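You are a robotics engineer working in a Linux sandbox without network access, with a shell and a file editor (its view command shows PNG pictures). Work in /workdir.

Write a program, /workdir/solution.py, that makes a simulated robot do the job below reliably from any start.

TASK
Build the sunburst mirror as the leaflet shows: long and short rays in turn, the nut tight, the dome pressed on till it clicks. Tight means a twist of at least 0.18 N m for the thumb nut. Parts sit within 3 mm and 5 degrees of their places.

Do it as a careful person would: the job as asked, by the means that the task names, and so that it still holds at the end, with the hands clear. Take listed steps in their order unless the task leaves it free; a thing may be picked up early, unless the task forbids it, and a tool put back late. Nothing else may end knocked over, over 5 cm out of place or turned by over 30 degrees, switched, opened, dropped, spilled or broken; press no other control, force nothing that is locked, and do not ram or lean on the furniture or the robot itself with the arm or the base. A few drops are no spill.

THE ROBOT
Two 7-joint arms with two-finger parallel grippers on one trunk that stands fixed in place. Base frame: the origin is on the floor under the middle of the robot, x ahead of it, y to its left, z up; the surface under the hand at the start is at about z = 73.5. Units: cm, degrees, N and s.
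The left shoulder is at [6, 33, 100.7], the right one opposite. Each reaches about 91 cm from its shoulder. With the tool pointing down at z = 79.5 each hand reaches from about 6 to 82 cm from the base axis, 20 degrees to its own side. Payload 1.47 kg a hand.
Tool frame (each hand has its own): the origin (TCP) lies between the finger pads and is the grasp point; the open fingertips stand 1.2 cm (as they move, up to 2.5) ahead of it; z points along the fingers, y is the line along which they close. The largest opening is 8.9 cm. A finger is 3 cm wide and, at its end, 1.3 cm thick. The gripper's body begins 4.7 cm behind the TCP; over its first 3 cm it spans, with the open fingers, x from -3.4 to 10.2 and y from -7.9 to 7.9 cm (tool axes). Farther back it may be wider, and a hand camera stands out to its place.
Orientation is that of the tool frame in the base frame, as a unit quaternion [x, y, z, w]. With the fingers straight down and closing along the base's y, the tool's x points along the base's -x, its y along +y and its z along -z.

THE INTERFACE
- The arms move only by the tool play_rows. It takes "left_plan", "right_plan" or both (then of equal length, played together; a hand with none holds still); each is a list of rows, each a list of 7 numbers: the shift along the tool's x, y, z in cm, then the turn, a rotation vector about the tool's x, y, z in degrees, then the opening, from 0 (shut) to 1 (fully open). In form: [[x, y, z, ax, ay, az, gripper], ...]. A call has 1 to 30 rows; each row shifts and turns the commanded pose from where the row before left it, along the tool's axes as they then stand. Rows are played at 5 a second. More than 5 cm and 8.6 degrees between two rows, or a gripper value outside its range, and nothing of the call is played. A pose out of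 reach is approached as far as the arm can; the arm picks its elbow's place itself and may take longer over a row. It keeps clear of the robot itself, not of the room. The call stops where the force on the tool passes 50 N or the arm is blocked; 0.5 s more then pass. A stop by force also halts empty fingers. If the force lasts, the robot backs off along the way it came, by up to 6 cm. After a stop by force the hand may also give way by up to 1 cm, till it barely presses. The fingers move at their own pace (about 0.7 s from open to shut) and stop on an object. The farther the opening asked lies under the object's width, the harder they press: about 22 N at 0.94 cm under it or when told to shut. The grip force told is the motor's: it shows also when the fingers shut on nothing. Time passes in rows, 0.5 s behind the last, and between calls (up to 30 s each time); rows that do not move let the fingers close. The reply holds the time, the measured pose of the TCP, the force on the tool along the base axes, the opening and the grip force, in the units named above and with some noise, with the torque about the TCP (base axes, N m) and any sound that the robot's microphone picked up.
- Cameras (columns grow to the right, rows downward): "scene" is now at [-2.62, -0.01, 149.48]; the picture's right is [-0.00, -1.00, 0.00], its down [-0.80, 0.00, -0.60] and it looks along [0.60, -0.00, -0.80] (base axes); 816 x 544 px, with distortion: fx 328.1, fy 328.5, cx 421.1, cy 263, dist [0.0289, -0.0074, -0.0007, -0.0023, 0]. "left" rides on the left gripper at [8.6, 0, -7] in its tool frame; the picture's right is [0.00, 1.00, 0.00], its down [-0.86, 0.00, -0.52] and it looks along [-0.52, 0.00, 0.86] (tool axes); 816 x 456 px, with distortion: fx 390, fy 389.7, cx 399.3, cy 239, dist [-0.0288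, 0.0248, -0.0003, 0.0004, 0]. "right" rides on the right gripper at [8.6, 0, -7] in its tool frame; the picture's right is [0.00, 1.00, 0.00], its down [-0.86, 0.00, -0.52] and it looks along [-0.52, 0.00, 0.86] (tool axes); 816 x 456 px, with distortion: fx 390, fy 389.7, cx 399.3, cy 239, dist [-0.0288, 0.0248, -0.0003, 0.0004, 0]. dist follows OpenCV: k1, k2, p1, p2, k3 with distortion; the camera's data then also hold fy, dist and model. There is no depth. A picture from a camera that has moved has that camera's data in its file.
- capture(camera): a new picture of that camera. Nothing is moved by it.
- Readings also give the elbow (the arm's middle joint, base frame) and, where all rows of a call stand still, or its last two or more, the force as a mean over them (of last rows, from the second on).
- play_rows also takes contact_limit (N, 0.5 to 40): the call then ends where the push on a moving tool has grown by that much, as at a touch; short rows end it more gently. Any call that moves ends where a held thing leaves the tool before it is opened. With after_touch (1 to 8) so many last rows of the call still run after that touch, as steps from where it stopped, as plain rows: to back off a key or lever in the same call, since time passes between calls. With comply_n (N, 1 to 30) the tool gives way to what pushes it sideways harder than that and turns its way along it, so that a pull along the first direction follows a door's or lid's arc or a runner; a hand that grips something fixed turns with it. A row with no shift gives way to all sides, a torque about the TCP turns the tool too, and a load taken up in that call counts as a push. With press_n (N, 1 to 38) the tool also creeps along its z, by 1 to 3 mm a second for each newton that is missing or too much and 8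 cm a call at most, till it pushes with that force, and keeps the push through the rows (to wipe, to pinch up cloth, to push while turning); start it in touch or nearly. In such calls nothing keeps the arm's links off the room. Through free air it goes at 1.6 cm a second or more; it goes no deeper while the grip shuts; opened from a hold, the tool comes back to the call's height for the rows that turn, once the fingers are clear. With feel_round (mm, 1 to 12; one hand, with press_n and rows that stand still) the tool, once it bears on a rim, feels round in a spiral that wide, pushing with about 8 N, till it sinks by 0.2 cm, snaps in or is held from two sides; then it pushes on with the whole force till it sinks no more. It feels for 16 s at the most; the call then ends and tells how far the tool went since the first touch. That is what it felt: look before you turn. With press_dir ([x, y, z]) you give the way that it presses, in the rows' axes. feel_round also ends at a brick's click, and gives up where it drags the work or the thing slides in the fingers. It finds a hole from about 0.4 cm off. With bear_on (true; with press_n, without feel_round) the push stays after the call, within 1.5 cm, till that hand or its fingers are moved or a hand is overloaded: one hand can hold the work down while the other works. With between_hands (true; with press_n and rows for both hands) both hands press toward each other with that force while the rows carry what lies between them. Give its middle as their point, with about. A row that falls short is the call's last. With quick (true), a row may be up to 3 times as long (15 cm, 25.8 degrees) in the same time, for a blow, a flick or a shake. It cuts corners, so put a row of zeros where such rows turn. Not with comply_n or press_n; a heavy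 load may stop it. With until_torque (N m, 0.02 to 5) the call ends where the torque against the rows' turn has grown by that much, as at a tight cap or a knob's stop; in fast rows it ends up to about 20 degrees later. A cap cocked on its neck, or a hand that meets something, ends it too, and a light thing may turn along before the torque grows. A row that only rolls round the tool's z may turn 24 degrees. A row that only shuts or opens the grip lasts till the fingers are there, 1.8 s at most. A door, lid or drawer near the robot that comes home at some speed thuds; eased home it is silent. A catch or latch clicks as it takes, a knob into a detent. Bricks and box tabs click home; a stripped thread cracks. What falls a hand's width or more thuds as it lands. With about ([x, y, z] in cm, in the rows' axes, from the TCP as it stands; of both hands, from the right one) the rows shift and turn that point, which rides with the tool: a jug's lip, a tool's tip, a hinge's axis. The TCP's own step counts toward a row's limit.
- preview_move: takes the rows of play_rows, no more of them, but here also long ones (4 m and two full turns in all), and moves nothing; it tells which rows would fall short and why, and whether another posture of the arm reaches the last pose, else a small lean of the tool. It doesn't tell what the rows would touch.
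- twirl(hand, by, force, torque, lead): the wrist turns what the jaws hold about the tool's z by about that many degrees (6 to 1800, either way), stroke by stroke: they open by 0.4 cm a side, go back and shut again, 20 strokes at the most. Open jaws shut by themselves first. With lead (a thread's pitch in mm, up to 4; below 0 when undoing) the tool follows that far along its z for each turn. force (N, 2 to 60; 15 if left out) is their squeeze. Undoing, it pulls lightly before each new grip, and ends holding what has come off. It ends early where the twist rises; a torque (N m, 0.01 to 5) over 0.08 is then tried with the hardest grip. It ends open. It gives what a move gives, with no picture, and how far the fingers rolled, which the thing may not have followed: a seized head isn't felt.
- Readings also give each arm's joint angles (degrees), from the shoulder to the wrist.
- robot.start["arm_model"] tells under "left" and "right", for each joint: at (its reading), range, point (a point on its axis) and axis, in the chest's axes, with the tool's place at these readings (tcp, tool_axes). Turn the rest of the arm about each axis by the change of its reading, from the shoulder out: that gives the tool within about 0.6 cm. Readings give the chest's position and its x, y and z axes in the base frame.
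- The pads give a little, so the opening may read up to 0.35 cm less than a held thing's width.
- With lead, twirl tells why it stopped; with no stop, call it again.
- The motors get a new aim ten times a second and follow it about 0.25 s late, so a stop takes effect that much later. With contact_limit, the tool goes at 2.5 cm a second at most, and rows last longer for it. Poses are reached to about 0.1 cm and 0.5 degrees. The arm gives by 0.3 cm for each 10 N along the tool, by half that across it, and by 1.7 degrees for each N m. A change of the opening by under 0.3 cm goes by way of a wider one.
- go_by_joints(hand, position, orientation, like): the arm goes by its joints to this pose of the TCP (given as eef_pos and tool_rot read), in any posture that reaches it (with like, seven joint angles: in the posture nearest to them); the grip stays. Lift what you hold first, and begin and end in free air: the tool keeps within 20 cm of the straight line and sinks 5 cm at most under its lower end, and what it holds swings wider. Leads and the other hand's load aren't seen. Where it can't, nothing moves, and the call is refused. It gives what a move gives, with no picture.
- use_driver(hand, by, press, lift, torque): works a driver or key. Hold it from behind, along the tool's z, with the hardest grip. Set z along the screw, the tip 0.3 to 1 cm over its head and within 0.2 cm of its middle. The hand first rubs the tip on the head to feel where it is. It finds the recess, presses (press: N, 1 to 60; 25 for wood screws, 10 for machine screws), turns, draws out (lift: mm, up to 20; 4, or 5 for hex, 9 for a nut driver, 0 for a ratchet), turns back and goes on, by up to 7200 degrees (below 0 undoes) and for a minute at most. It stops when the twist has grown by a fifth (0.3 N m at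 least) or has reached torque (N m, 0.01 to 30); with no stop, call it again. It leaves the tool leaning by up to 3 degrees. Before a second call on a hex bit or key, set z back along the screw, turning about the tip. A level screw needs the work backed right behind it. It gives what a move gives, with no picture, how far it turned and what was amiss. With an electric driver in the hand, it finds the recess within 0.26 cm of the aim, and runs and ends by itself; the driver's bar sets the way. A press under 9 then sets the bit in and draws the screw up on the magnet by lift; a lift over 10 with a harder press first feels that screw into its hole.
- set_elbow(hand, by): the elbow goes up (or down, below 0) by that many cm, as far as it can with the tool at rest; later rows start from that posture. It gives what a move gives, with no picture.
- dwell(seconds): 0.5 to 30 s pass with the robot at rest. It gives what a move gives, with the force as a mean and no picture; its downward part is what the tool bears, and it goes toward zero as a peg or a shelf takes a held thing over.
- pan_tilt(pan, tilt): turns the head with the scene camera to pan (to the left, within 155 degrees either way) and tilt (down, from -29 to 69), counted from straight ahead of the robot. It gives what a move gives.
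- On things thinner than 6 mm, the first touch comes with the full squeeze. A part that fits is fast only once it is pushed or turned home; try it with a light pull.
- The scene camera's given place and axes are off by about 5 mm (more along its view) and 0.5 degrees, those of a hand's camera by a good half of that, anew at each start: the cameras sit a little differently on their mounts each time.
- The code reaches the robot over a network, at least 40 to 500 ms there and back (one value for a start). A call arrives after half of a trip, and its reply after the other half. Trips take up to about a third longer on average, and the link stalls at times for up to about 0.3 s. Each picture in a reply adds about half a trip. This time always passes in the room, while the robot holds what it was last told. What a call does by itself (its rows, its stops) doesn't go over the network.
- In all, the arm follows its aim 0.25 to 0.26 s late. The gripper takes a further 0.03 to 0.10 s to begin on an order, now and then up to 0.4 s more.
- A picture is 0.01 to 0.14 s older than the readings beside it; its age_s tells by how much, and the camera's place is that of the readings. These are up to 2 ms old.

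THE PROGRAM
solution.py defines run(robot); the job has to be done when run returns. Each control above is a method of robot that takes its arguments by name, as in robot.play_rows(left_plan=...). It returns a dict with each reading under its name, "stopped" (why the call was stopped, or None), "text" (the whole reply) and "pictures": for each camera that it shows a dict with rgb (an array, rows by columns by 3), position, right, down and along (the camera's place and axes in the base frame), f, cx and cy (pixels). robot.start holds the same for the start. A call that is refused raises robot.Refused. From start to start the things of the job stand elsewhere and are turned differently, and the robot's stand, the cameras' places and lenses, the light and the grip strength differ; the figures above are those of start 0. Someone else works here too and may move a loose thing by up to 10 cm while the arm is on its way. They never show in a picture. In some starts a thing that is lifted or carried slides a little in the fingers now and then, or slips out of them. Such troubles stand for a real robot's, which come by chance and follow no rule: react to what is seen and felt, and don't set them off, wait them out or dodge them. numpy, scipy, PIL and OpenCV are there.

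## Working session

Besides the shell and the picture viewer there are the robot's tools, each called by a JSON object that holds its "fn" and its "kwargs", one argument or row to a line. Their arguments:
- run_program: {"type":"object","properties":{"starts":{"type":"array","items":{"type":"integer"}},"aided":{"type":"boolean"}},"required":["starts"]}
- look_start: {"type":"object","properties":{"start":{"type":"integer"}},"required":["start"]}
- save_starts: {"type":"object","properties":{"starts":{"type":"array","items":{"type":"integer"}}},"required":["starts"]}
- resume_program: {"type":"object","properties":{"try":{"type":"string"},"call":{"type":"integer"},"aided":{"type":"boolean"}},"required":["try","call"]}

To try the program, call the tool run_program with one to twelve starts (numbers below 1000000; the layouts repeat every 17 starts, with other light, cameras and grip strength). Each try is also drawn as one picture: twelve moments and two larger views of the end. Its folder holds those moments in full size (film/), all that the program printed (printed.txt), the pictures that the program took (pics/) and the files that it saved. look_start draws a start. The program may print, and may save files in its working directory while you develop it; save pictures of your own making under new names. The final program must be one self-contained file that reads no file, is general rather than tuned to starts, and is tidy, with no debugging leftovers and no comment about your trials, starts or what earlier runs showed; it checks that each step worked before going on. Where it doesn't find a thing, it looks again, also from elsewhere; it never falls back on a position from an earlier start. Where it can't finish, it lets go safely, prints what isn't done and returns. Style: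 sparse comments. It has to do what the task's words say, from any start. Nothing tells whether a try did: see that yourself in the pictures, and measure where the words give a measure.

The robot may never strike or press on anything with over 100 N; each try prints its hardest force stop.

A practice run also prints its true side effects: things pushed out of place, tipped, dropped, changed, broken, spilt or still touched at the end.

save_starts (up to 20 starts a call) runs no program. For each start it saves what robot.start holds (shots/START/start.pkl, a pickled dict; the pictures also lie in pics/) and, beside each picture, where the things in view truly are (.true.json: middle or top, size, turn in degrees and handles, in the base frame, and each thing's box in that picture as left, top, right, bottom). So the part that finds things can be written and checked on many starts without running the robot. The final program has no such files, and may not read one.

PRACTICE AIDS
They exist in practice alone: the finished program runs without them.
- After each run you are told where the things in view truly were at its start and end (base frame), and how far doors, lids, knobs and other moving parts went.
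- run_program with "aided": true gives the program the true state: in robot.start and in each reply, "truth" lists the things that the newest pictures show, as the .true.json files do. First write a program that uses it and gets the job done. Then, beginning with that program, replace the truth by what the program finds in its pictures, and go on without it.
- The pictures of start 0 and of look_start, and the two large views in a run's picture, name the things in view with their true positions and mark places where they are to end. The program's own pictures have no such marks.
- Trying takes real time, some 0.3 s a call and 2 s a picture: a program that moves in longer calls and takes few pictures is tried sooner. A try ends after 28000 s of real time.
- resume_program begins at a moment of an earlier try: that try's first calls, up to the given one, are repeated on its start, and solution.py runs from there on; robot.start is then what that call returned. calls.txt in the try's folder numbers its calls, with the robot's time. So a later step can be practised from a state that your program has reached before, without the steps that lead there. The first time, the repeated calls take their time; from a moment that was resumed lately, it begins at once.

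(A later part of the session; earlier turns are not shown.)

```bash
cd /workdir; cut -c1-175 runs/019_start11/log.txt | head -120
```

```text
  32 survey [('bezel', 1.47)] 16
  44 mount left [-0.09, -0.2, 0.07, 0.1, -0.12, 0.29]
  47 sight <long 53.55 2.52 77.9 z0.00 s1.45> | true [0.03, 0.06] z 74.2 yaw 77.0
  50 grasp left <long 53.55 2.52 77.9 z0.00 s1.45> 0 3.50 2.15 [-0.08, 0.07, 0.0]
  53 sight <hub 42.46 7.80 11.7 z0.00 s1.74> | true [0.04, -0.0] z 74.9 yaw -108.0
  55 gauge <long 36.77 14.06 131.6 z3.40 s0.51> [0.04, 0.02] -0.28 z -0.04 | true [0.02, 0.05] z 77.6 yaw 132.0
  60 insert 4 [-0.03, -0.01, 0.03] | true [-0.09, 0.03] z 74.2 yaw 132.0
  64 sight <hub 42.44 7.76 11.9 z0.00 s1.78> | true [0.06, 0.04] z 74.9 yaw -108.0
  64 seat <long 36.80 14.02 132.2 z0.00 s0.93> [0.05, 0.01] 0.32 | true [-0.02, 0.09] z 74.2 yaw 132.0
  69 sight <long 54.69 20.26 -24.1 z0.00 s1.86> | true [0.1, -0.01] z 74.2 yaw -24.0
  75 grasp left <long 54.69 20.26 -24.1 z0.00 s1.86> 180 3.50 2.09 [0.04, 0.05, 0.01]
  78 sight <hub 42.44 7.80 11.9 z0.00 s1.72> | true [0.06, 0.0] z 74.9 yaw -108.0
  80 gauge <long 50.67 9.43 12.6 z3.41 s0.67> [0.03, 0.0] 0.47 z 0.17 | true [0.1, 0.04] z 77.6 yaw 12.0
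  85 insert 0 [0.06, 0.08, 0.01] | true [0.12, 0.04] z 74.2 yaw 12.0
  89 sight <hub 42.48 7.83 12.2 z0.00 s1.80> | true [0.02, 0.07] z 74.9 yaw -108.0
  89 seat <long 50.76 9.65 12.6 z0.00 s0.59> [0.11, 0.03] 0.42 | true [0.01, -0.07] z 74.2 yaw 12.0
  92 sight <long 41.25 27.16 67.9 z0.00 s1.50> | true [0.0, 0.02] z 74.2 yaw 68.0
  95 grasp left <long 41.25 27.16 67.9 z0.00 s1.50> 0 3.50 2.10 [-0.02, 0.02, -0.14]
  98 sight <hub 42.46 7.83 12.1 z0.00 s1.75> | true [0.04, 0.07] z 74.9 yaw -108.0
 100 gauge <long 45.16 16.14 72.4 z3.29 s0.37> [0.37, -0.02] 0.22 z 0.17 | true [-0.1, -0.26] z 77.6 yaw 72.0
 103 insert 2 [0.05, -0.03, 0.52] | true [0.12, 0.05] z 74.7 yaw 72.0
 105 sight <hub 42.49 7.81 12.1 z0.00 s1.72> | true [0.01, -0.01] z 74.9 yaw -108.0
 107 gauge <long 45.11 15.95 72.3 z3.41 s0.44> [0.04, 0.0] 0.15 z 0.09 | true [-0.05, 0.03] z 77.6 yaw 72.0
 112 insert 2 [-0.01, 0.02, 0.0] | true [-0.03, -0.0] z 74.2 yaw 72.0
 116 sight <hub 42.44 7.83 12.3 z0.00 s1.80> | true [0.06, 0.07] z 74.9 yaw -108.0
 116 seat <long 45.01 15.88 71.8 z0.00 s0.86> [0.07, -0.01] -0.49 | true [0.05, 0.1] z 74.2 yaw 72.0
 119 sight <long 52.90 44.02 94.5 z0.00 s1.50> | true [0.01, 0.05] z 74.2 yaw 95.0
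 125 grasp left <long 52.90 44.02 94.5 z0.00 s1.50> 0 3.50 2.09 [-0.02, 0.08, -0.04]
 128 sight <hub 42.46 7.85 12.3 z0.00 s1.76> | true [0.04, 0.05] z 74.9 yaw -108.0
 130 gauge <long 34.14 6.09 -167.1 z3.39 s0.60> [0.03, 0.07] 0.61 z 0.19 | true [-0.02, 0.04] z 77.6 yaw -168.0
 135 insert 6 [0.01, -0.01, 0.53] | true [-0.03, 0.07] z 74.8 yaw -169.0
 137 sight <hub 42.45 7.83 12.4 z0.00 s1.78> | true [0.05, 0.07] z 74.9 yaw -108.0
 139 gauge <long 34.12 6.09 -168.1 z3.44 s0.58> [-0.05, -0.09] -0.51 z 0.13 | true [0.0, -0.06] z 77.6 yaw -168.0
 144 insert 6 [0.03, 0.0, 0.21] | true [-0.04, 0.01] z 74.4 yaw -168.0
 146 sight <hub 42.45 7.83 12.3 z0.00 s1.78> | true [0.05, -0.03] z 74.9 yaw -108.0
 148 gauge <long 34.47 5.94 -166.0 z3.49 s0.59> [-0.32, 0.13] 1.58 z 0.39 | true [-0.35, -0.01] z 77.7 yaw -168.0
 151 insert 6 [0.04, -0.01, 0.53] | true [-0.31, 0.09] z 74.7 yaw -169.0
 153 sight <hub 42.45 7.83 12.4 z0.00 s1.80> | true [0.05, -0.03] z 74.9 yaw -108.0
 155 gauge <long 34.10 5.96 -168.0 z3.45 s0.53> [0.06, -0.01] -0.12 z 0.37 | true [-0.37, 0.07] z 77.7 yaw -169.0
 160 insert 6 [-0.11, -0.09, 0.53] | true [-0.44, 0.02] z 74.7 yaw -169.0
 164 sight <hub 42.48 7.81 12.4 z0.00 s1.78> | true [0.02, -0.01] z 74.9 yaw -108.0
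 164 seat <long 33.56 5.86 -168.4 z0.00 s0.89> [0.75, -0.01] -0.88 | true [0.16, 0.17] z 74.4 yaw -169.0
 164 TROUBLE the ray is not in its slot
 183 mount right [-0.11, -0.25, -0.35, 0.24, 0.17, -0.15]
 189 sight <long 33.84 6.01 -169.1 z0.00 s1.47> | true [-0.12, 0.02] z 74.4 yaw -169.0
 195 grasp right <long 33.84 6.01 -169.1 z0.00 s1.47> 0 3.50 2.15 [-0.05, 0.07, -0.02]
 198 sight <hub 42.47 7.86 11.7 z0.00 s1.79> | true [0.03, -0.06] z 74.9 yaw -108.0
 200 gauge <long 33.98 6.14 -168.6 z3.44 s0.52> [0.24, -0.03] -0.22 z -0.09 | true [0.24, -0.02] z 77.8 yaw -169.0
 205 insert 6 [0.01, -0.06, 0.76] | true [0.18, -0.03] z 75.2 yaw -169.0
 207 sight <hub 42.49 7.87 11.7 z0.00 s1.78> | true [0.01, 0.03] z 74.9 yaw -108.0
 209 gauge <long 34.57 6.14 -168.2 z3.39 s0.58> [-0.38, -0.02] 0.05 z 0.01 | true [-0.15, -0.11] z 77.7 yaw -168.0
 211 insert 6 [0.09, -0.0, 0.19] | true [-0.06, -0.12] z 74.5 yaw -168.0
 215 sight <hub 42.48 7.87 11.8 z0.00 s1.78> | true [0.02, 0.03] z 74.9 yaw -108.0
 215 seat <long 33.94 6.07 -168.1 z0.00 s0.93> [0.35, 0.02] 0.08 | true [0.18, -0.04] z 74.3 yaw -168.0
 215 TROUBLE the ray is not in its slot
 227 sight <long 34.33 6.10 -168.1 z0.00 s1.38> | true [-0.21, -0.08] z 74.3 yaw -168.0
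 233 grasp right <long 34.33 6.10 -168.1 z0.00 s1.38> 180 3.50 2.14 [-0.09, 0.03, -0.02]
 237 sight <hub 42.48 7.91 11.5 z0.00 s1.76> | true [0.02, -0.01] z 74.9 yaw -108.0
 239 gauge <long 48.07 1.71 -48.3 z3.44 s0.54> [0.08, -0.07] -0.15 z 0.16 | true [0.14, -0.22] z 77.8 yaw -48.0
 241 insert 10 [-0.01, 0.02, 0.05] | true [0.17, -0.22] z 74.4 yaw -48.0
 245 sight <hub 42.44 7.85 11.3 z0.00 s1.79> | true [0.06, -0.05] z 74.9 yaw -109.0
 245 seat <long 48.05 1.51 -49.0 z0.00 s0.81> [0.09, 0.02] -0.36 | true [0.06, -0.02] z 74.2 yaw -48.0
 250 sight <long 67.27 26.62 45.2 z0.00 s1.64> | true [0.05, -0.01] z 74.2 yaw 45.0
 254 grasp left <long 67.27 26.62 45.2 z0.00 s1.64> 180 3.50 2.08 [0.03, -0.0, 0.05]
 258 sight <hub 42.43 7.84 11.9 z0.00 s1.66> | true [0.07, -0.04] z 74.9 yaw -109.0
 260 gauge <long 34.26 6.18 -168.0 z3.26 s0.66> [0.05, -0.03] 0.08 z 0.09 | true [-0.03, 0.04] z 77.5 yaw -168.0
 263 insert 6 [0.09, 0.04, -0.04] | true [0.02, 0.12] z 74.2 yaw -168.0
 267 sight <hub 42.41 7.87 11.8 z0.00 s1.74> | true [0.09, -0.07] z 74.9 yaw -109.0
 267 seat <long 34.23 6.19 -168.3 z0.00 s0.68> [-0.03, -0.02] -0.09 | true [-0.01, 0.04] z 74.2 yaw -168.0
 273 sight <short 39.64 -6.51 151.0 z0.00 s1.52> | true [0.02, 0.0] z 74.2 yaw 151.0
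 276 grasp left <short 39.64 -6.51 151.0 z0.00 s1.52> 0 3.10 1.74 [-0.02, -0.08, -0.15]
 288 sight <short 37.91 -10.04 6.5 z0.00 s1.70> | true [0.01, -0.01] z 74.2 yaw 6.0
 294 sight <long 62.72 46.89 -101.1 z0.00 s1.46> | true [0.0, -0.06] z 74.2 yaw -102.0
 300 grasp left <long 62.72 46.89 -101.1 z0.00 s1.46> 0 3.50 2.12 [-0.2, -0.05, 0.05]
 303 sight <hub 42.43 7.82 11.8 z0.00 s1.63> | true [0.07, -0.02] z 74.9 yaw -109.0
 305 gauge <long 39.74 -0.39 -108.2 z3.40 s0.55> [0.27, 0.0] -0.08 z 0.15 | true [0.1, 0.21] z 77.6 yaw -108.0
 307 insert 8 [0.04, -0.09, 0.67] | true [0.14, 0.08] z 74.9 yaw -108.0
 311 sight <hub 42.45 7.88 11.9 z0.00 s1.67> | true [0.05, 0.02] z 74.9 yaw -108.0
 313 gauge <long 39.80 0.02 -108.2 z3.45 s0.58> [-0.15, 0.02] 0.06 z 0.09 | true [0.04, 0.0] z 77.7 yaw -108.0
 318 insert 8 [0.0, -0.01, -0.0] | true [0.02, 0.0] z 74.2 yaw -108.0
 322 sight <hub 42.43 7.88 11.9 z0.00 s1.80> | true [0.07, 0.02] z 74.9 yaw -108.0
 322 seat <long 39.82 -0.14 -108.2 z0.00 s0.93> [0.06, 0.02] -0.13 | true [0.01, -0.04] z 74.2 yaw -108.0
 325 sight <short 37.70 -10.07 6.1 z0.00 s1.61> | true [0.22, 0.02] z 74.2 yaw 6.0
 329 grasp left <short 37.70 -10.07 6.1 z0.00 s1.61> 180 3.10 1.69 [-0.01, 0.01, 0.0]
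 332 sight <hub 42.45 7.89 11.7 z0.00 s1.67> | true [0.05, 0.01] z 74.9 yaw -108.0
 334 gauge <short 44.13 -0.25 -77.2 z3.36 s0.60> [0.02, -0.05] 1.31 z 0.20 | true [0.06, -0.24] z 77.6 yaw -78.0
 337 insert 9 [0.01, -0.06, 0.38] | true [-0.0, -0.26] z 74.6 yaw -80.0
 339 sight <hub 42.47 7.85 11.8 z0.00 s1.66> | true [0.03, 0.05] z 74.9 yaw -108.0
 341 gauge <short 44.13 -0.23 -78.8 z3.41 s0.71> [0.02, -0.0] -0.28 z -0.16 | true [0.01, -0.27] z 77.7 yaw -80.0
 343 insert 9 [0.02, 0.1, 0.22] | true [-0.0, -0.2] z 74.4 yaw -79.0
 345 sight <hub 42.53 7.87 12.0 z0.00 s1.68> | true [0.07, 0.03] z 74.9 yaw -108.0
 347 gauge <short 44.08 -0.16 -77.9 z3.32 s0.61> [0.1, 0.01] 0.36 z 0.20 | true [0.09, -0.34] z 77.6 yaw -79.0
 352 insert 9 [0.04, -0.03, 0.37] | true [0.13, -0.41] z 74.6 yaw -79.0
 354 sight <hub 42.58 7.89 12.2 z0.00 s1.68> | true [0.02, 0.01] z 74.9 yaw -108.0
 356 gauge <short 44.29 -0.34 -78.6 z3.35 s0.55> [-0.28, 0.03] -0.76 z -0.53 | true [-0.01, -0.06] z 77.3 yaw -79.0
 358 insert 9 [0.01, -0.08, 0.92] | true [-0.03, -0.1] z 74.9 yaw -79.0
 362 sight <hub 42.53 7.94 12.2 z0.00 s1.73> | true [0.07, 0.06] z 74.9 yaw -108.0
 362 seat <short 44.41 -0.32 -77.3 z0.00 s0.77> [0.1, 0.1] 0.53 | true [-0.11, 0.13] z 74.2 yaw -78.0
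 362 TROUBLE the ray is not in its slot
 377 sight <short 44.40 -0.20 -77.8 z0.00 s1.65> | true [-0.1, 0.01] z 74.2 yaw -78.0
 381 grasp right <short 44.40 -0.20 -77.8 z0.00 s1.65> 0 2.25 1.67 [-0.04, 0.03, -0.03]
 384 sight <hub 42.56 8.00 11.8 z0.00 s1.74> | true [0.04, -0.0] z 74.9 yaw -108.0
 386 gauge <short 44.16 -0.23 -79.0 z3.31 s0.70> [-0.07, -0.02] -0.79 z -0.15 | true [0.03, -0.06] z 77.3 yaw -78.0
 388 insert 9 [-0.0, -0.05, 0.87] | true [0.04, -0.16] z 74.9 yaw -77.0
 390 sight <hub 42.50 7.94 11.4 z0.00 s1.82> | true [-0.0, -0.04] z 74.9 yaw -108.0
 392 gauge <short 44.08 -0.39 -78.3 z3.44 s0.62> [-0.02, 0.02] 0.41 z -0.15 | true [0.02, -0.1] z 77.4 yaw -78.0
 396 insert 9 [-0.01, -0.01, 0.48] | true [0.02, -0.12] z 74.5 yaw -78.0
 398 sight <hub 42.49 7.79 11.2 z0.00 s1.75> | true [0.01, 0.01] z 74.9 yaw -109.0
 400 gauge <short 44.05 -0.66 -79.6 z3.40 s0.64> [0.03, -0.05] -0.81 z -0.18 | true [0.05, -0.04] z 77.4 yaw -78.0
 405 insert 9 [-0.03, 0.03, 0.5] | true [0.05, -0.08] z 74.5 yaw -78.0
 407 sight <hub 42.45 7.69 10.8 z0.00 s1.74> | true [0.05, 0.01] z 74.9 yaw -109.0
 409 gauge <short 44.15 -0.87 -78.5 z3.41 s0.74> [-0.02, 0.04] 0.69 z -0.11 | true [0.05, -0.13] z 77.4 yaw -78.0
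 411 insert 9 [0.01, 0.03, 0.64] | true [-0.0, -0.1] z 74.7 yaw -79.0
 415 sight <hub 42.43 7.71 10.7 z0.00 s1.76> | true [-0.03, -0.01] z 74.9 yaw -109.0
 415 seat <short 44.02 -0.74 -79.9 z0.00 s0.73> [0.23, -0.01] -0.60 | true [0.06, -0.16] z 74.5 yaw -79.0
 415 TROUBLE the ray is not in its slot
 424 sight <short 38.09 -20.60 -177.9 z0.00 s1.68> | true [-0.01, -0.07] z 74.2 yaw -177.0
 430 grasp right <short 38.09 -20.60 -177.9 z0.00 s1.68> 0 3.10 1.69 [0.14, -0.07, -0.14]
 433 sight <hub 42.44 7.70 10.8 z0.00 s1.64> | true [-0.04, -0.0] z 74.9 yaw -109.0
 435 gauge <short 36.08 2.13 -139.0 z3.37 s0.79> [-0.05, -0.03] -0.14 z -0.01 | true [0.05, -0.07] z 77.6 yaw -139.0
```

```bash
cd /workdir; wc -l dev/src/*.py dev/note.py; cat dev/build.sh; cat dev/src/a_base.py dev/src/b_arm.py
```

```text
   54 dev/src/a_base.py
  172 dev/src/b_arm.py
  112 dev/src/c_parts.py
  223 dev/src/d_vision.py
  144 dev/src/e_scene.py
  222 dev/src/f_plan.py
  522 dev/src/g_job.py
   58 dev/note.py
 1507 total
cd /workdir && cat dev/src/*.py dev/note.py > solution.py && python3 -m py_compile solution.py
"""Builds the sunburst mirror. Units: cm, degrees, N; positions are in the base frame."""
import itertools
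from dataclasses import dataclass, field, replace

import cv2
import numpy as np
from scipy import fft, ndimage
from scipy.optimize import least_squares, linear_sum_assignment
from scipy.spatial.transform import Rotation

TABLE = 73.5
HIGH = 104.0                      # a TCP height that clears everything on the table
FULL_OPENING = 8.9
UP = np.array([0.0, 0.0, 1.0])


class Trouble(Exception):
    """A step did not work out; the scene has to be looked at again."""


def rot(vector):
    return Rotation.from_rotvec(vector, degrees=True).as_matrix()


def rot_z(angle):
    c, s = np.cos(np.radians(angle)), np.sin(np.radians(angle))
    return np.array([[c, -s, 0.0], [s, c, 0.0], [0.0, 0.0, 1.0]])


def unit(angle):
    return np.array([np.cos(np.radians(angle)), np.sin(np.radians(angle))])


def heading(vector):
    return float(np.degrees(np.arctan2(vector[1], vector[0])))


def wrap(angle, period=360.0):
    return (angle + period / 2) % period - period / 2


def at(xy, z):
    return np.array([xy[0], xy[1], z], float)


def length(vector):
    return float(np.linalg.norm(vector))


def tip_ahead(opening):
    """How far the fingertips stand ahead of the TCP at this opening."""
    return float(np.interp(opening, [0, 0.8, 2.2, 3.6, 4.9, 6.7, 8.9], [2.42, 2.5, 2.53, 2.49, 2.33, 1.96, 1.25]))


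# ---------------------------------------------------------------- arms

@dataclass
class Pose:
    """A tool pose: yaw is where the hand camera looks, tilt a rotation vector away from fingers-down."""
    p: np.ndarray
    yaw: float
    tilt: np.ndarray = None

    def __post_init__(self):
        self.p = np.array(self.p, float)
        self.tilt = np.zeros(3) if self.tilt is None else np.array(self.tilt, float)

    @classmethod
    def of(cls, p, axes):
        normal = np.cross(-UP, axes[:, 2])
        tilt = normal / max(length(normal), 1e-9) * np.degrees(np.arctan2(length(normal), -axes[2, 2]))
        return cls(p, heading(-(rot(-tilt) @ axes)[:, 0]), tilt)

    @property
    def axes(self):
        return rot(self.tilt) @ rot_z(self.yaw) @ np.diag([-1.0, 1.0, -1.0])

    def shifted(self, by):
        return Pose(self.p + by, self.yaw, self.tilt)

    def raised(self, by):
        return self.shifted(by * UP)

    def height(self, z):
        return Pose(at(self.p, z), self.yaw, self.tilt)


def lean(direction, angle):
    """The tilt that swings the fingertips toward a heading."""
    return angle * at(unit(direction - 90), 0)


class Arm:
    WRIST_GAP = 38                # the last joint is kept this far from its dead point
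    SPAN = 64.0                   # from the shoulder to the wrist, with the elbow still bent

    def __init__(self, robot, name, readings):
        self.robot, self.name, self.readings = robot, name, readings
        self.side = 1 if name == "left" else -1
        self.shoulder = np.array(readings["chest position"]) + robot.start["arm_model"][name]["point"][0]
        self.park = Pose([30, 46 * self.side, HIGH], 180)
        self.mount = np.zeros(6)
        self.gap = min(self.opening, FULL_OPENING)
        self.aim = self.pose
        self.grip = None

    @property
    def pose(self):
        axes = Rotation.from_quat(self.readings[self.name + "_tool_rot"]).as_matrix()
        return Pose.of(self.readings[self.name + "_eef_pos"], axes)

    @property
    def opening(self):
        return self.readings[self.name + "_opening"]

    @property
    def joints(self):
        return self.readings[self.name + "_joint angles"]

    def azimuth(self, p):
        return heading(p[:2] - self.shoulder[:2])

    def twist(self, pose):
        """The roll of the wrist from its middle position."""
        return (pose.yaw - self.azimuth(pose.p)) % 360 - 180

    def reaches(self, pose, spare=0.0):
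        wrist = pose.p - 24.7 * pose.axes[:, 2] - self.shoulder
        back = rot(pose.tilt) @ at(unit(heading(wrist)), 0)
        return (abs(self.twist(pose)) < 180 - self.WRIST_GAP and length(wrist[:2]) > 19
                and length(wrist - 7.6 * back) < self.SPAN - spare)

    def forearm(self, pose):
        """Points between the wrist and where the elbow will be."""
        wrist = pose.p - 24.7 * pose.axes[:, 2]
        return np.linspace(wrist, 0.35 * wrist + 0.65 * self.shoulder + 22 * UP, 8)

    def call(self, control, **arguments):
        reply = getattr(self.robot, control)(**arguments)
        self.readings.update(reply)
        return reply

    def course(self, start, goal, twist, step):
        """Poses on the straight way to the goal, with the wrist turning through its middle."""
        def between(t):
            p = start.p + t * (goal.p - start.p)
            yaw = self.azimuth(p) + 180 + twist + t * (self.twist(goal) - twist)
            return Pose(p, yaw, start.tilt + t * (goal.tilt - start.tilt))

        fine = np.linspace(0, 1, 13)
        poses = [between(t) for t in fine]
        effort = [max(length(b.p - a.p) / step, (abs(wrap(b.yaw - a.yaw)) + length(b.tilt - a.tilt)) / 7.5)
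                  for a, b in zip(poses, poses[1:])]
        effort = np.concatenate([[0], np.cumsum(np.maximum(effort, 1e-6))])
        pace = np.ones(int(np.ceil(effort[-1])))
        if step > 1 and effort[-1] > 0.5:
            pace = np.concatenate([[0.4], pace, [0.4, 0.15]])
        return [between(t) for t in np.interp(np.cumsum(pace) / pace.sum() * effort[-1], effort, fine)]

    def twist_now(self):
        rough = self.side * self.joints[6]
        return rough + wrap(self.twist(self.aim) - rough)

    def play(self, rows, **options):
        rows = [[float(v) for v in row[:6]] + [float(np.clip(row[6] / FULL_OPENING, 0, 1))] for row in rows]
        for first in range(0, len(rows), 30):
            reply = self.call("play_rows", **{self.name + "_plan": rows[first:first + 30]}, **options)
            if reply["stopped"] or "out of reach" in reply["text"]:
                self.aim = self.pose
                return reply["stopped"] or "out of reach"
        return None

    def follow(self, poses, **options):
        rows = []
        for pose in poses:
            axes = self.aim.axes.T
            turn = Rotation.from_matrix(axes @ pose.axes).as_rotvec(degrees=True)
            rows.append([*axes @ (pose.p - self.aim.p), *turn, self.gap])
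            self.aim = pose
        return self.play(rows, **options)

    def move(self, *goals, step=4.0, **options):
        """Goes through the goals; returns why it stopped short, if it did."""
        poses, start, twist = [], self.aim, self.twist_now()
        for goal in goals:
            poses += self.course(start, goal, twist, step)
            start, twist = goal, self.twist(goal)
        return self.follow(poses, **options)

    def go(self, *goals, **options):
        stopped = self.move(*goals, **options)
        if stopped:
            raise Trouble(f"the {self.name} arm was {stopped}")

    def settle(self, goal):
        """Goes to a nearby pose and takes out what the arm falls short by."""
        self.go(goal, step=2.0)
        for _ in range(3):
            pose = self.pose
            shift, turn = goal.p - pose.p, wrap(goal.yaw - pose.yaw)
            if length(shift[:2]) < 0.04 and abs(shift[2]) < 0.1 and abs(turn) < 0.4:
                break
            self.go(Pose(self.aim.p + shift, self.aim.yaw + turn, self.aim.tilt), step=1.0)

    def lower(self, z, limit=3.0, step=0.2):
        """Sinks to a height, or until it touches something; returns whether it did."""
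        return bool(self.move(self.aim.raised(z - self.pose.p[2]), step=step, contact_limit=limit))

    def rise(self, by):
        self.go(self.aim.raised(by), step=2.0)

    def set_gap(self, gap):
        self.gap = gap
        self.play([[0, 0, 0, 0, 0, 0, gap]] * 2)

    def unwind(self, pose):
        """Goes to a pose in free air with the elbow straight above the arm."""
        like = [-self.side * self.azimuth(pose.p), -30, 0, 140, 0, 70, self.side * self.twist(pose)]
        self.call("go_by_joints", hand=self.name, position=pose.p.tolist(), like=[float(v) for v in like],
                  orientation=Rotation.from_matrix(pose.axes).as_quat().tolist())
        self.aim = pose

    def picture(self):
        return View(self.robot.capture(camera=self.name)["pictures"][self.name], self)
```

```bash
cd /workdir; cat dev/src/g_job.py
```

```text
# ---------------------------------------------------------------- the job

SURVEY = ((46, 48), (65, 35), (46, 22), (63, 9), (48, -4))
CHECK_VIEWS = ((-100, 6, 3, 0), (-50, 13, 1, 4), (0, 5, 3, 0), (50, 11, 2, -4), (100, 6, 3, 0))
TIGHT = 0.28                      # N m


class Builder(Planner):
    def __init__(self, robot):
        self.robot, self.readings = robot, dict(robot.start)
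        super().__init__([Arm(robot, name, self.readings) for name in ("left", "right")])
        self.current = None
        self.surveys = 0
        self.tight = self.clicked = False

    def other(self, arm):
        return self.arms[arm is self.arms[0]]

    def travel(self, arm, goal):
        arm.go(*self.way(arm, goal))

    def park(self, arm):
        if length(arm.aim.p - arm.park.p) > 1:
            arm.move(arm.aim.height(max(HIGH, arm.aim.p[2])), arm.park)
            arm.unwind(arm.park)

    def use(self, arm):
        """Makes an arm ready for work, with the other one out of its way."""
        self.park(self.other(arm))
        if abs(arm.joints[2]) > 40 or self.readings[arm.name + "_elbow"][2] < 108:
            self.park(arm)
        self.current = arm
        return arm

    def survey(self):
        """Looks over the whole table, each time from other places."""
        for arm in self.arms:
            self.park(arm)
            arm.set_gap(1.0)
        self.readings.update(self.robot.pan_tilt(pan=0, tilt=50))
        views = [View(self.robot.capture(camera="scene")["pictures"]["scene"])]
        shift = ((0, 0), (-6, 6), (2, -5))[self.surveys % 3]
        self.surveys += 1
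        for arm in self.arms:
            yaw = -90 * arm.side
            for x, y in np.add(SURVEY, shift):
                arm.move(Pose([x, y * arm.side, HIGH + 1], yaw, lean(yaw, -20)))
                views.append(arm.picture())
            self.park(arm)
        self.scene = Scene(self.scene.hub_model)
        self.scene.observe(*views)
        note("survey", [(p.kind, round(p.score, 2)) for p in self.scene.parts if p.score < 1.5], len(self.scene.parts))

    def look(self, arm, pose):
        if pose is None:
            raise Trouble("no place to look from")
        self.travel(arm, pose)
        view = arm.picture()
        if arm.grip:
            view.cover(view.open, arm.grip.part_at(arm.pose), 0, 0.5)
        self.scene.observe(view)
        return view

    def sight(self, arm, part, pose, height=7.0):
        """Looks at a part from close by, and from farther up if it doesn't show. It must be where it was thought to be."""
        for extra in (0, 3, 9):
            view = self.look(arm, self.viewpoint(arm, pose, max(arm.gap, arm.opening), height + extra))
            seen = self.scene.nearest(part, 15 if NEEDED[part.kind] == 1 else 2)
            if seen and seen.view is view:
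                turns = part.kind in RAYS or part.slots
                if length(seen.xy - part.xy) > 2 or (turns and abs(wrap(seen.yaw - part.yaw)) > 12):
                    raise Trouble(f"the {part.kind} has been moved")
                seen.yaw = part.yaw + (wrap(seen.yaw - part.yaw, 30) if turns or part.kind == "hub" else 0)
                note("sight", seen, truth=seen)
                return seen
        self.scene.forget(seen)
        raise Trouble(f"the {part.kind} is not where it was")

    def calibrate(self, arm):
        """Finds how the hand's camera really sits, from views of the hub on all sides."""
        self.use(arm).set_gap(4.0)
        hub = self.scene.hub
        views = []
        for twist, height, ahead, aside in CHECK_VIEWS:
            yaw = arm.azimuth(hub.xy) + 180 + twist
            spots = (Pose(at(hub.xy + ahead * unit(yaw) + aside * unit(yaw + 90), TABLE + 2.8 + height + up), yaw) for up in (0, 4))
            spot = next((spot for spot in spots if self.allows(arm, spot, arm.gap)), None)
            if spot:
                self.travel(arm, spot)
                views.append(arm.picture())
        if len(views) < 3:
            raise Trouble("too little room round the hub")
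        mount = calibrate(views, hub)
        note("mount", arm.name, mount)
        if mount is not None:
            arm.mount = mount
            for view in {part.view for part in self.scene.parts if part.view and part.view.arm is arm} | set(views):
                view.remount(mount)
            self.scene.parts = [replace(part.view.fit(part, (7, 4, 3)), score=part.score) if part.view and part.view.arm is arm
                                and part.kind != "hub" else part for part in self.scene.parts]
        self.scene.forget(hub)
        self.scene.observe(views[-1])

    # ---- taking and putting down

    def check_hold(self, arm):
        if abs(arm.opening - HOLD[arm.grip.kind].held) > 0.4:
            raise Trouble(f"the {arm.grip.kind} is not in the fingers")

    def pick(self, grip, part):
        arm, hold = self.use(grip.arm), HOLD[part.kind]
        pose = grip.pose_for(part)
        self.failures.append((arm.name, pose))
        arm.set_gap(max(hold.wide, 4.0))
        part = self.sight(arm, part, pose, 7.0 if arm.mount.any() else 10.0)
        pose = grip.pose_for(part)
        gap = self.approach_gap(part, pose)
        if gap is None:
            raise Trouble(f"no room for the fingers round the {part.kind}")
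        arm.gap = gap
        arm.settle(pose.raised(2.6))
        if part.kind == "bezel":
            arm.lower(pose.p[2] - 0.4)
        else:
            arm.lower(pose.p[2], 4.0, 0.3)
        if arm.pose.p[2] > pose.p[2] + 0.4:
            raise Trouble(f"the fingers met something above the {part.kind}")
        arm.set_gap(hold.asked)
        note("grasp", arm.name, part, grip.turn, gap, arm.opening, arm.pose.p - pose.p)
        if abs(arm.opening - hold.held) > 0.4:
            arm.set_gap(gap)
            raise Trouble(f"the fingers missed the {part.kind}")
        grip.offset = np.array([(part.xy - arm.pose.p[:2]) @ arm.pose.axes[:2, 0], 0, arm.pose.p[2] - part.z])
        arm.grip = grip
        self.scene.forget(part)
        arm.rise(CARRY + 0.2)
        self.check_hold(arm)
        self.failures.pop()

    def gauge(self, arm):
        """Sees how the load sits in the fingers by now."""
        self.check_hold(arm)
        grip, view = arm.grip, arm.picture()
        expected = grip.part_at(arm.pose)
        along = unit(arm.pose.yaw)
        fits = [view.fit(replace(expected, xy=expected.xy + shift * along), (10, 6, 4, 3)) for shift in (0, -0.5, 0.5, -1, 1)]
        held = max(fits, key=lambda part: part.score - 0.1 * length(part.xy - expected.xy))
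        note("gauge", held, (held.xy - expected.xy) @ rot_z(arm.pose.yaw)[:2, :2], held.yaw - expected.yaw,
             "z", view.fit(held, rises=True).z - held.z, truth=held)
        if held.score > 0.45:
            grip.offset = (at(held.xy, held.z) - arm.pose.p) @ arm.pose.axes
            grip.turn = arm.pose.yaw - held.yaw

    def release(self, arm, lift=0.0):
        if lift:
            arm.rise(lift)
        arm.set_gap(HOLD[arm.grip.kind].narrow)
        arm.grip = None

    def put(self, arm, spot):
        """Sets the load down on the table."""
        grip = arm.grip
        pose = grip.pose_for(spot)
        self.failures.append((arm.name, pose))
        self.look(arm, self.viewpoint(arm, pose, arm.opening, 5.0))
        if self.crowding(spot, None, 1.0):
            raise Trouble("the place is taken")
        self.check_hold(arm)
        arm.settle(pose.raised(CARRY))
        arm.lower(pose.p[2] - 0.15, step=0.3)
        self.check_hold(arm)
        self.release(arm, 0.4 * (spot.kind == "bezel"))
        arm.rise(4)
        self.failures.pop()
        if spot.kind == "hub":
            self.scene.set_hub(spot)
        else:
            self.scene.parts.append(spot)
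        self.sight(arm, spot, pose)

    def set_aside(self, parts, site, shared=False):
        """Carries one of these parts to a free place, or drags one to where it can be taken, or makes room for that."""
        neighbours = [other for part in parts for other in self.crowding(part, part, 7.0)]
        for group in (parts, neighbours):
            for part in group:
                for _, grip in self.grips(part)[:4]:
                    spot = self.parking(grip, part.xy, site, part, shared and group is parts)
                    if spot:
                        self.pick(grip, part)
                        return self.put(grip.arm, spot)
            if any(self.drag(part) for part in group):
                return None
        raise Trouble("the parts in question can't be moved")

    def drag(self, part):
        """Pulls a part into the open with the tip of the shut fingers."""
        plan = self.dragging(part)
        if plan is None:
            return False
        arm, pose, shift = plan
        self.failures.append((arm.name, pose))
        self.use(arm).set_gap(0)
        view = self.look(arm, pose.raised(6))
        seen = self.scene.nearest(part, 2)
        if seen is None:
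            raise Trouble(f"the {part.kind} is not where it was")
        pose = pose.shifted(at(seen.xy - part.xy, 0))
        note("drag", seen, seen.view is view, shift)
        arm.settle(pose.raised(2))
        if arm.lower(pose.p[2] - 0.6):
            arm.move(arm.aim.raised(-0.2), step=0.2)
            arm.move(arm.aim.shifted(at(shift, 0)), step=0.5, press_n=5, press_dir=(-UP @ pose.axes).tolist())
        arm.aim = arm.pose
        arm.rise(5)
        self.scene.forget(seen)
        self.look_round(arm, seen.xy + 0.7 * shift)
        return True

    def look_round(self, arm, xy):
        """Looks at a place and its surroundings from two sides."""
        for twists in ((-60, -100, -20), (60, 100, 20)):
            yaws = (arm.azimuth(xy) + 180 + twist for twist in twists)
            spots = (Pose(at(xy + 3 * unit(yaw) - back * unit(arm.azimuth(xy)), TABLE + 16), yaw) for yaw in yaws for back in (0, 5, 10))
            spot = next((spot for spot in spots if self.allows(arm, spot, arm.gap)), None)
            if spot:
                self.look(arm, spot)

    # ---- the leaflet's steps

    def move_hub(self, site):
        hub = self.scene.hub
        blockers = self.crowding(replace(hub, xy=site), hub)
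        if blockers:
            return self.set_aside(blockers, site)
        for _, grip in self.grips(hub):
            spot = replace(hub, xy=site)
            pose = grip.pose_for(spot)
            if self.allows(grip.arm, pose, HOLD["hub"].wide, [hub]) and self.viewpoint(grip.arm, pose, 4.0):
                self.pick(grip, hub)
                return self.put(grip.arm, spot)
        if not self.drag(hub):
            raise Trouble("the hub can't be moved")

    def bring(self, arm, yaw, height):
        """Carries the load over the hub and sees where the hub is now."""
        hub = self.scene.hub
        hub = self.sight(arm, hub, Pose(at(hub.xy, TABLE + arm.grip.offset[2]), yaw), height)
        self.check_hold(arm)
        return hub

    def add_ray(self, kind):
        plan = self.insertion(kind, self.current)
        if plan is None:
            hub, rays = self.scene.hub, self.scene.of_kind(kind)
            blockers = [part for slot in self.free_slots(kind) for part in self.crowding(hub.seat(kind, slot), None, 3.0)]
            return self.set_aside(blockers or rays, hub.xy, shared=not blockers)
        ray, grip, slot = plan
        arm = grip.arm
        if not arm.mount.any():
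            return self.calibrate(arm)
        self.pick(grip, ray)
        self.failures.append((arm.name, grip.pose_for(self.scene.hub.seat(kind, slot))))
        outward, sunk = 0.03, False
        for _ in range(4):
            hub = self.bring(arm, grip.pose_for(self.scene.hub.seat(kind, slot)).yaw, 5.5)
            seat = hub.seat(kind, slot)
            if self.crowding(seat, None, 0.3):
                raise Trouble("something lies in the way of the slot")
            seat.xy = seat.xy + outward * unit(seat.yaw)
            self.travel(arm, grip.pose_for(seat).raised(CARRY))
            self.gauge(arm)
            pose = grip.pose_for(seat)
            arm.settle(pose.raised(1.5))
            arm.lower(pose.p[2] - 0.3, step=0.15)
            self.check_hold(arm)
            height = arm.pose.p[2] - pose.p[2]
            note("insert", slot, arm.pose.p - pose.p, truth=seat)
            sunk = height < 0.2
            if sunk:
                break
            outward += 0.08 if height > 0.48 else -0.08
        arm.aim = arm.pose
        self.release(arm)
        arm.rise(3)
        self.check_seat(arm, kind, slot, 0.22 if sunk else 0.1)
        self.failures.pop()

    def check_seat(self, arm, kind, slot, tolerance):
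        """Counts a ray as put in only if it is seen in its slot."""
        hub = self.scene.hub
        self.scene.set_hub(replace(hub, slots={**hub.slots, slot: kind}))
        hub = self.sight(arm, self.scene.hub, Pose(at(hub.xy, TABLE + 2.8), hub.yaw + 30 * slot + wrap(arm.aim.yaw - hub.yaw - 30 * slot)), 9)
        seat = hub.seat(kind, slot)
        ray = hub.view.fit(seat)
        note("seat", ray, (ray.xy - seat.xy) @ rot_z(seat.yaw)[:2, :2], ray.yaw - seat.yaw, truth=ray)
        if ray.score < 0.4 or length(ray.xy - seat.xy) > tolerance or abs(ray.yaw - seat.yaw) > 3.5:
            del hub.slots[slot]
            raise Trouble("the ray is not in its slot")

    def take_for_stud(self, kind):
        """Picks up the part; returns the hand that holds it, or nothing if the part had to be moved first."""
        part, hub = self.scene.of_kind(kind)[0], self.scene.hub
        grip = next((grip for _, grip in self.grips(part) if self.stud_yaw(grip.arm, kind) is not None), None)
        if grip is None:
            return self.set_aside([part], hub.xy)
        if not grip.arm.mount.any():
            return self.calibrate(grip.arm)
        self.pick(grip, part)
        return grip.arm

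    def stud_yaw(self, arm, kind):
        hub = self.scene.hub
        for twist in (100, 70, 40, 0) if kind == "nut" else (0, 30, -30, 60, -60, 90, -90):
            pose = Pose(at(hub.xy, TABLE + 4.5), arm.azimuth(hub.xy) + 180 + twist)
            if self.allows(arm, pose, HOLD[kind].wide, [hub], spare=1.0) and self.viewpoint(arm, pose, HOLD[kind].wide, 4):
                return pose.yaw
        return None

    def lower_on_stud(self, arm, kind, height, miss=(0, 0)):
        """Brings the load down on the stud until it touches; returns how high its underside then is."""
        yaw = self.stud_yaw(arm, kind)
        hub = self.bring(arm, yaw, 6.5)
        self.gauge(arm)
        seat = replace(hub.seat(kind), xy=hub.xy + miss, yaw=yaw - arm.grip.turn)
        pose = arm.grip.pose_for(seat)
        arm.settle(pose.height(TABLE + CARRY + arm.grip.offset[2]))
        arm.lower(TABLE + height + arm.grip.offset[2], step=0.15)
        self.check_hold(arm)
        note("stud", kind, arm.pose.p - pose.p, arm.grip.part_at(arm.pose).z - TABLE, truth=seat)
        return arm.grip.part_at(arm.pose).z - TABLE

    def check_stud(self, arm, kind, height):
        """Counts a part as put on only if it is seen in the middle of the hub."""
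        hub = self.scene.hub
        self.scene.set_hub(replace(hub, stack=hub.stack + [kind]))
        try:
            hub = self.sight(arm, self.scene.hub, Pose(at(hub.xy, TABLE + 4), arm.aim.yaw))
            part = hub.view.fit(replace(hub.seat(kind), z=TABLE + height), (10, 6, 4, 3))
            note("stacked", part, part.xy - hub.xy, "z", hub.view.fit(part, rises=True).z - TABLE, truth=part)
            if part.score < 0.4 or length(part.xy - hub.xy) > 0.3:
                raise Trouble(f"the {kind} is not on the stud")
        except Trouble:
            self.scene.hub_model.stack.pop()
            raise

    def add_bezel(self):
        arm = self.take_for_stud("bezel")
        if arm:
            for miss in [(0, 0), (0, 0), *ring(0.15, 4)]:
                if self.lower_on_stud(arm, "bezel", 0.7, miss) < 1.9:
                    self.release(arm, 0.4)
                    arm.rise(3)
                    return self.check_stud(arm, "bezel", SEAT_HEIGHT["bezel"])
            raise Trouble("the bezel doesn't go onto the stud")

    def stroke(self, arm, angle, pace, **options):
        """Grips the nut, turns it, lets go and turns back; returns whether a twist stopped it."""
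        count, gap = int(angle / pace), HOLD["nut"].wide
        arm.gap = 0
        rows = [[0] * 7] * 2 + [[0, 0, 0, 0, 0, pace, 0]] * count
        if count < 14:
            rows += [[0] * 6 + [gap]] + [[0, 0, 0, 0, 0, -pace, gap]] * count
        start = arm.aim
        stopped = arm.play(rows, **options)
        note("stroke", stopped, arm.pose.p, wrap(arm.pose.yaw - start.yaw), self.readings[arm.name + "_torque"], arm.opening, truth=self.scene.hub.seat("nut"))
        arm.aim = arm.pose
        arm.set_gap(gap)
        return bool(stopped)

    def add_nut(self):
        arm = self.take_for_stud("nut")
        if arm:
            self.lower_on_stud(arm, "nut", 2.2)
            arm.grip = None
            self.stroke(arm, self.swing(arm, arm.aim), 20, press_n=8)
            arm.rise(3)
            self.check_stud(arm, "nut", 2.45)

    def tighten(self):
        arms = [arm for arm in self.arms if arm.mount.any() and self.stud_yaw(arm, "nut") is not None]
        if not arms:
            raise Trouble("no hand gets at the nut")
        arm = self.use(self.current if self.current in arms else arms[0])
        arm.set_gap(HOLD["nut"].wide)
        hub = self.scene.hub
        pose = Pose(at(hub.xy, TABLE + 4.6), self.stud_yaw(arm, "nut"))
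        hub = self.sight(arm, hub, pose)
        pose = Pose(at(hub.xy, TABLE + 4.6), pose.yaw)
        arm.settle(pose.raised(2))
        angle = self.swing(arm, pose)
        if arm.lower(pose.p[2]) or angle < 60:
            raise Trouble("the fingers don't get round the nut")
        for _ in range(3200 // angle):
            if self.stroke(arm, angle, 20, press_n=8, until_torque=0.12):
                break
            arm.settle(Pose(at(arm.pose.p, pose.p[2]), pose.yaw))
        arm.rise(3)
        self.tighten_pinned(arm)

    def tighten_pinned(self, arm):
        """The last turn, with the other hand holding the work still."""
        helper, hub = self.other(arm), self.scene.hub
        hub = self.sight(arm, hub, Pose(at(hub.xy, TABLE + 4.6), self.stud_yaw(arm, "nut")))
        plan = self.pinning(arm, helper)
        if plan is None:
            raise Trouble("the other hand finds no hold on the work")
        pin, pose = plan
        self.failures.append((helper.name, pin))
        arm.go(pose.raised(2))
        arm.settle(pose.raised(2))
        helper.set_gap(0)
        outside = pin.shifted(at(8 * (pin.p[:2] - hub.xy) / length(pin.p[:2] - hub.xy), 5))
        try:
            self.travel(helper, outside)
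            helper.settle(pin.raised(1.5))
            if not helper.lower(pin.p[2] - 0.6):
                raise Trouble("the other hand found nothing to hold")
            helper.go(helper.aim.raised(-0.55), step=0.15)
            note("pin", helper.pose.p - pin.p, self.readings[helper.name + "_ft_force"], helper.joints, truth=hub)
            if arm.lower(pose.p[2]):
                raise Trouble("the fingers don't get round the nut")
            firm = 0
            for _ in range(30):
                stopped = self.stroke(arm, 75, 3, until_torque=TIGHT)
                firm = firm + 1 if stopped and abs(wrap(arm.pose.yaw - pose.yaw)) < 25 else 0
                if firm == 2:
                    self.tight = True
                    break
                arm.settle(Pose(at(arm.pose.p, pose.p[2]), pose.yaw))
        finally:
            arm.set_gap(HOLD["nut"].wide)
            arm.move(arm.aim.raised(3))
            helper.move(helper.aim.raised(2), outside)
        self.park(helper)

    def add_dome(self):
        arm = self.take_for_stud("dome")
        if arm:
            self.lower_on_stud(arm, "dome", 1.7)
            for _ in range(3):
                arm.play([[0] * 7] * 2, press_n=12, feel_round=4)
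                arm.aim = arm.pose
                note("dome", self.readings.get("heard"), arm.grip.part_at(arm.pose).z - TABLE, self.readings["stopped"])
                if self.readings.pop("heard", None):
                    self.clicked = True
                    break
            self.release(arm)
            arm.rise(3)
            self.check_stud(arm, "dome", SEAT_HEIGHT["dome"])

    # ---- the whole

    def missing(self):
        kinds = [piece.kind for piece in self.scene.pieces()]
        return [kind for kind, count in NEEDED.items() if kinds.count(kind) < count]

    def step(self):
        """Does the next thing that is due; returns whether all is done."""
        if self.missing():
            self.survey()
        if self.missing():
            raise Trouble("not found: " + ", ".join(self.missing()))
        hub = self.scene.hub
        site = None if hub.slots else self.site()
        wedged = [] if hub.slots else [part for part in self.crowding(hub, hub, 16.0) if not self.grips(part)]
        if site is not None:
            self.move_hub(site)
        elif wedged:
            self.set_aside(wedged, hub.xy)
        elif len(hub.slots) < 12:
            self.add_ray(RAYS[len(hub.slots) >= 6])
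        elif "bezel" not in hub.stack:
            self.add_bezel()
        elif "nut" not in hub.stack:
            self.add_nut()
        elif not self.tight:
            self.tighten()
        elif "dome" not in hub.stack:
            self.add_dome()
        else:
            return True
        return False

    def free_hand(self, arm):
        """Puts down what the hand still holds, and looks at where it was."""
        grip, xy = arm.grip, arm.pose.p[:2]
        if grip and abs(arm.opening - HOLD[grip.kind].held) < 0.4:
            spot = self.parking(grip, xy, self.scene.hub_model.xy)
            if spot is None:
                raise Trouble(f"no place for the {grip.kind}")
            return self.put(arm, spot)
        arm.grip = None
        arm.move(arm.aim.height(max(arm.aim.p[2], TABLE + 9)))
        arm.set_gap(1.0)
        self.look_round(arm, xy)

    def build(self):
        for arm in self.arms:
            arm.follow([arm.aim.shifted(share * np.array([-4, 0, HIGH + 2 - arm.aim.p[2]])) for share in (0.2, 0.5, 0.8, 1)])
            arm.unwind(arm.park)
        troubles, troubled = 0, False
        for _ in range(150):
            try:
                if self.current and (troubled or self.current.grip):
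                    troubled = False
                    self.free_hand(self.current)
                if self.step():
                    break
            except Trouble as trouble:
                note("TROUBLE", trouble)
                print(trouble)
                troubles, troubled = troubles + 1, True
                if troubles > 8:
                    break
        for arm in self.arms:
            self.park(arm)


def run(robot):
    Builder(robot).build()
```

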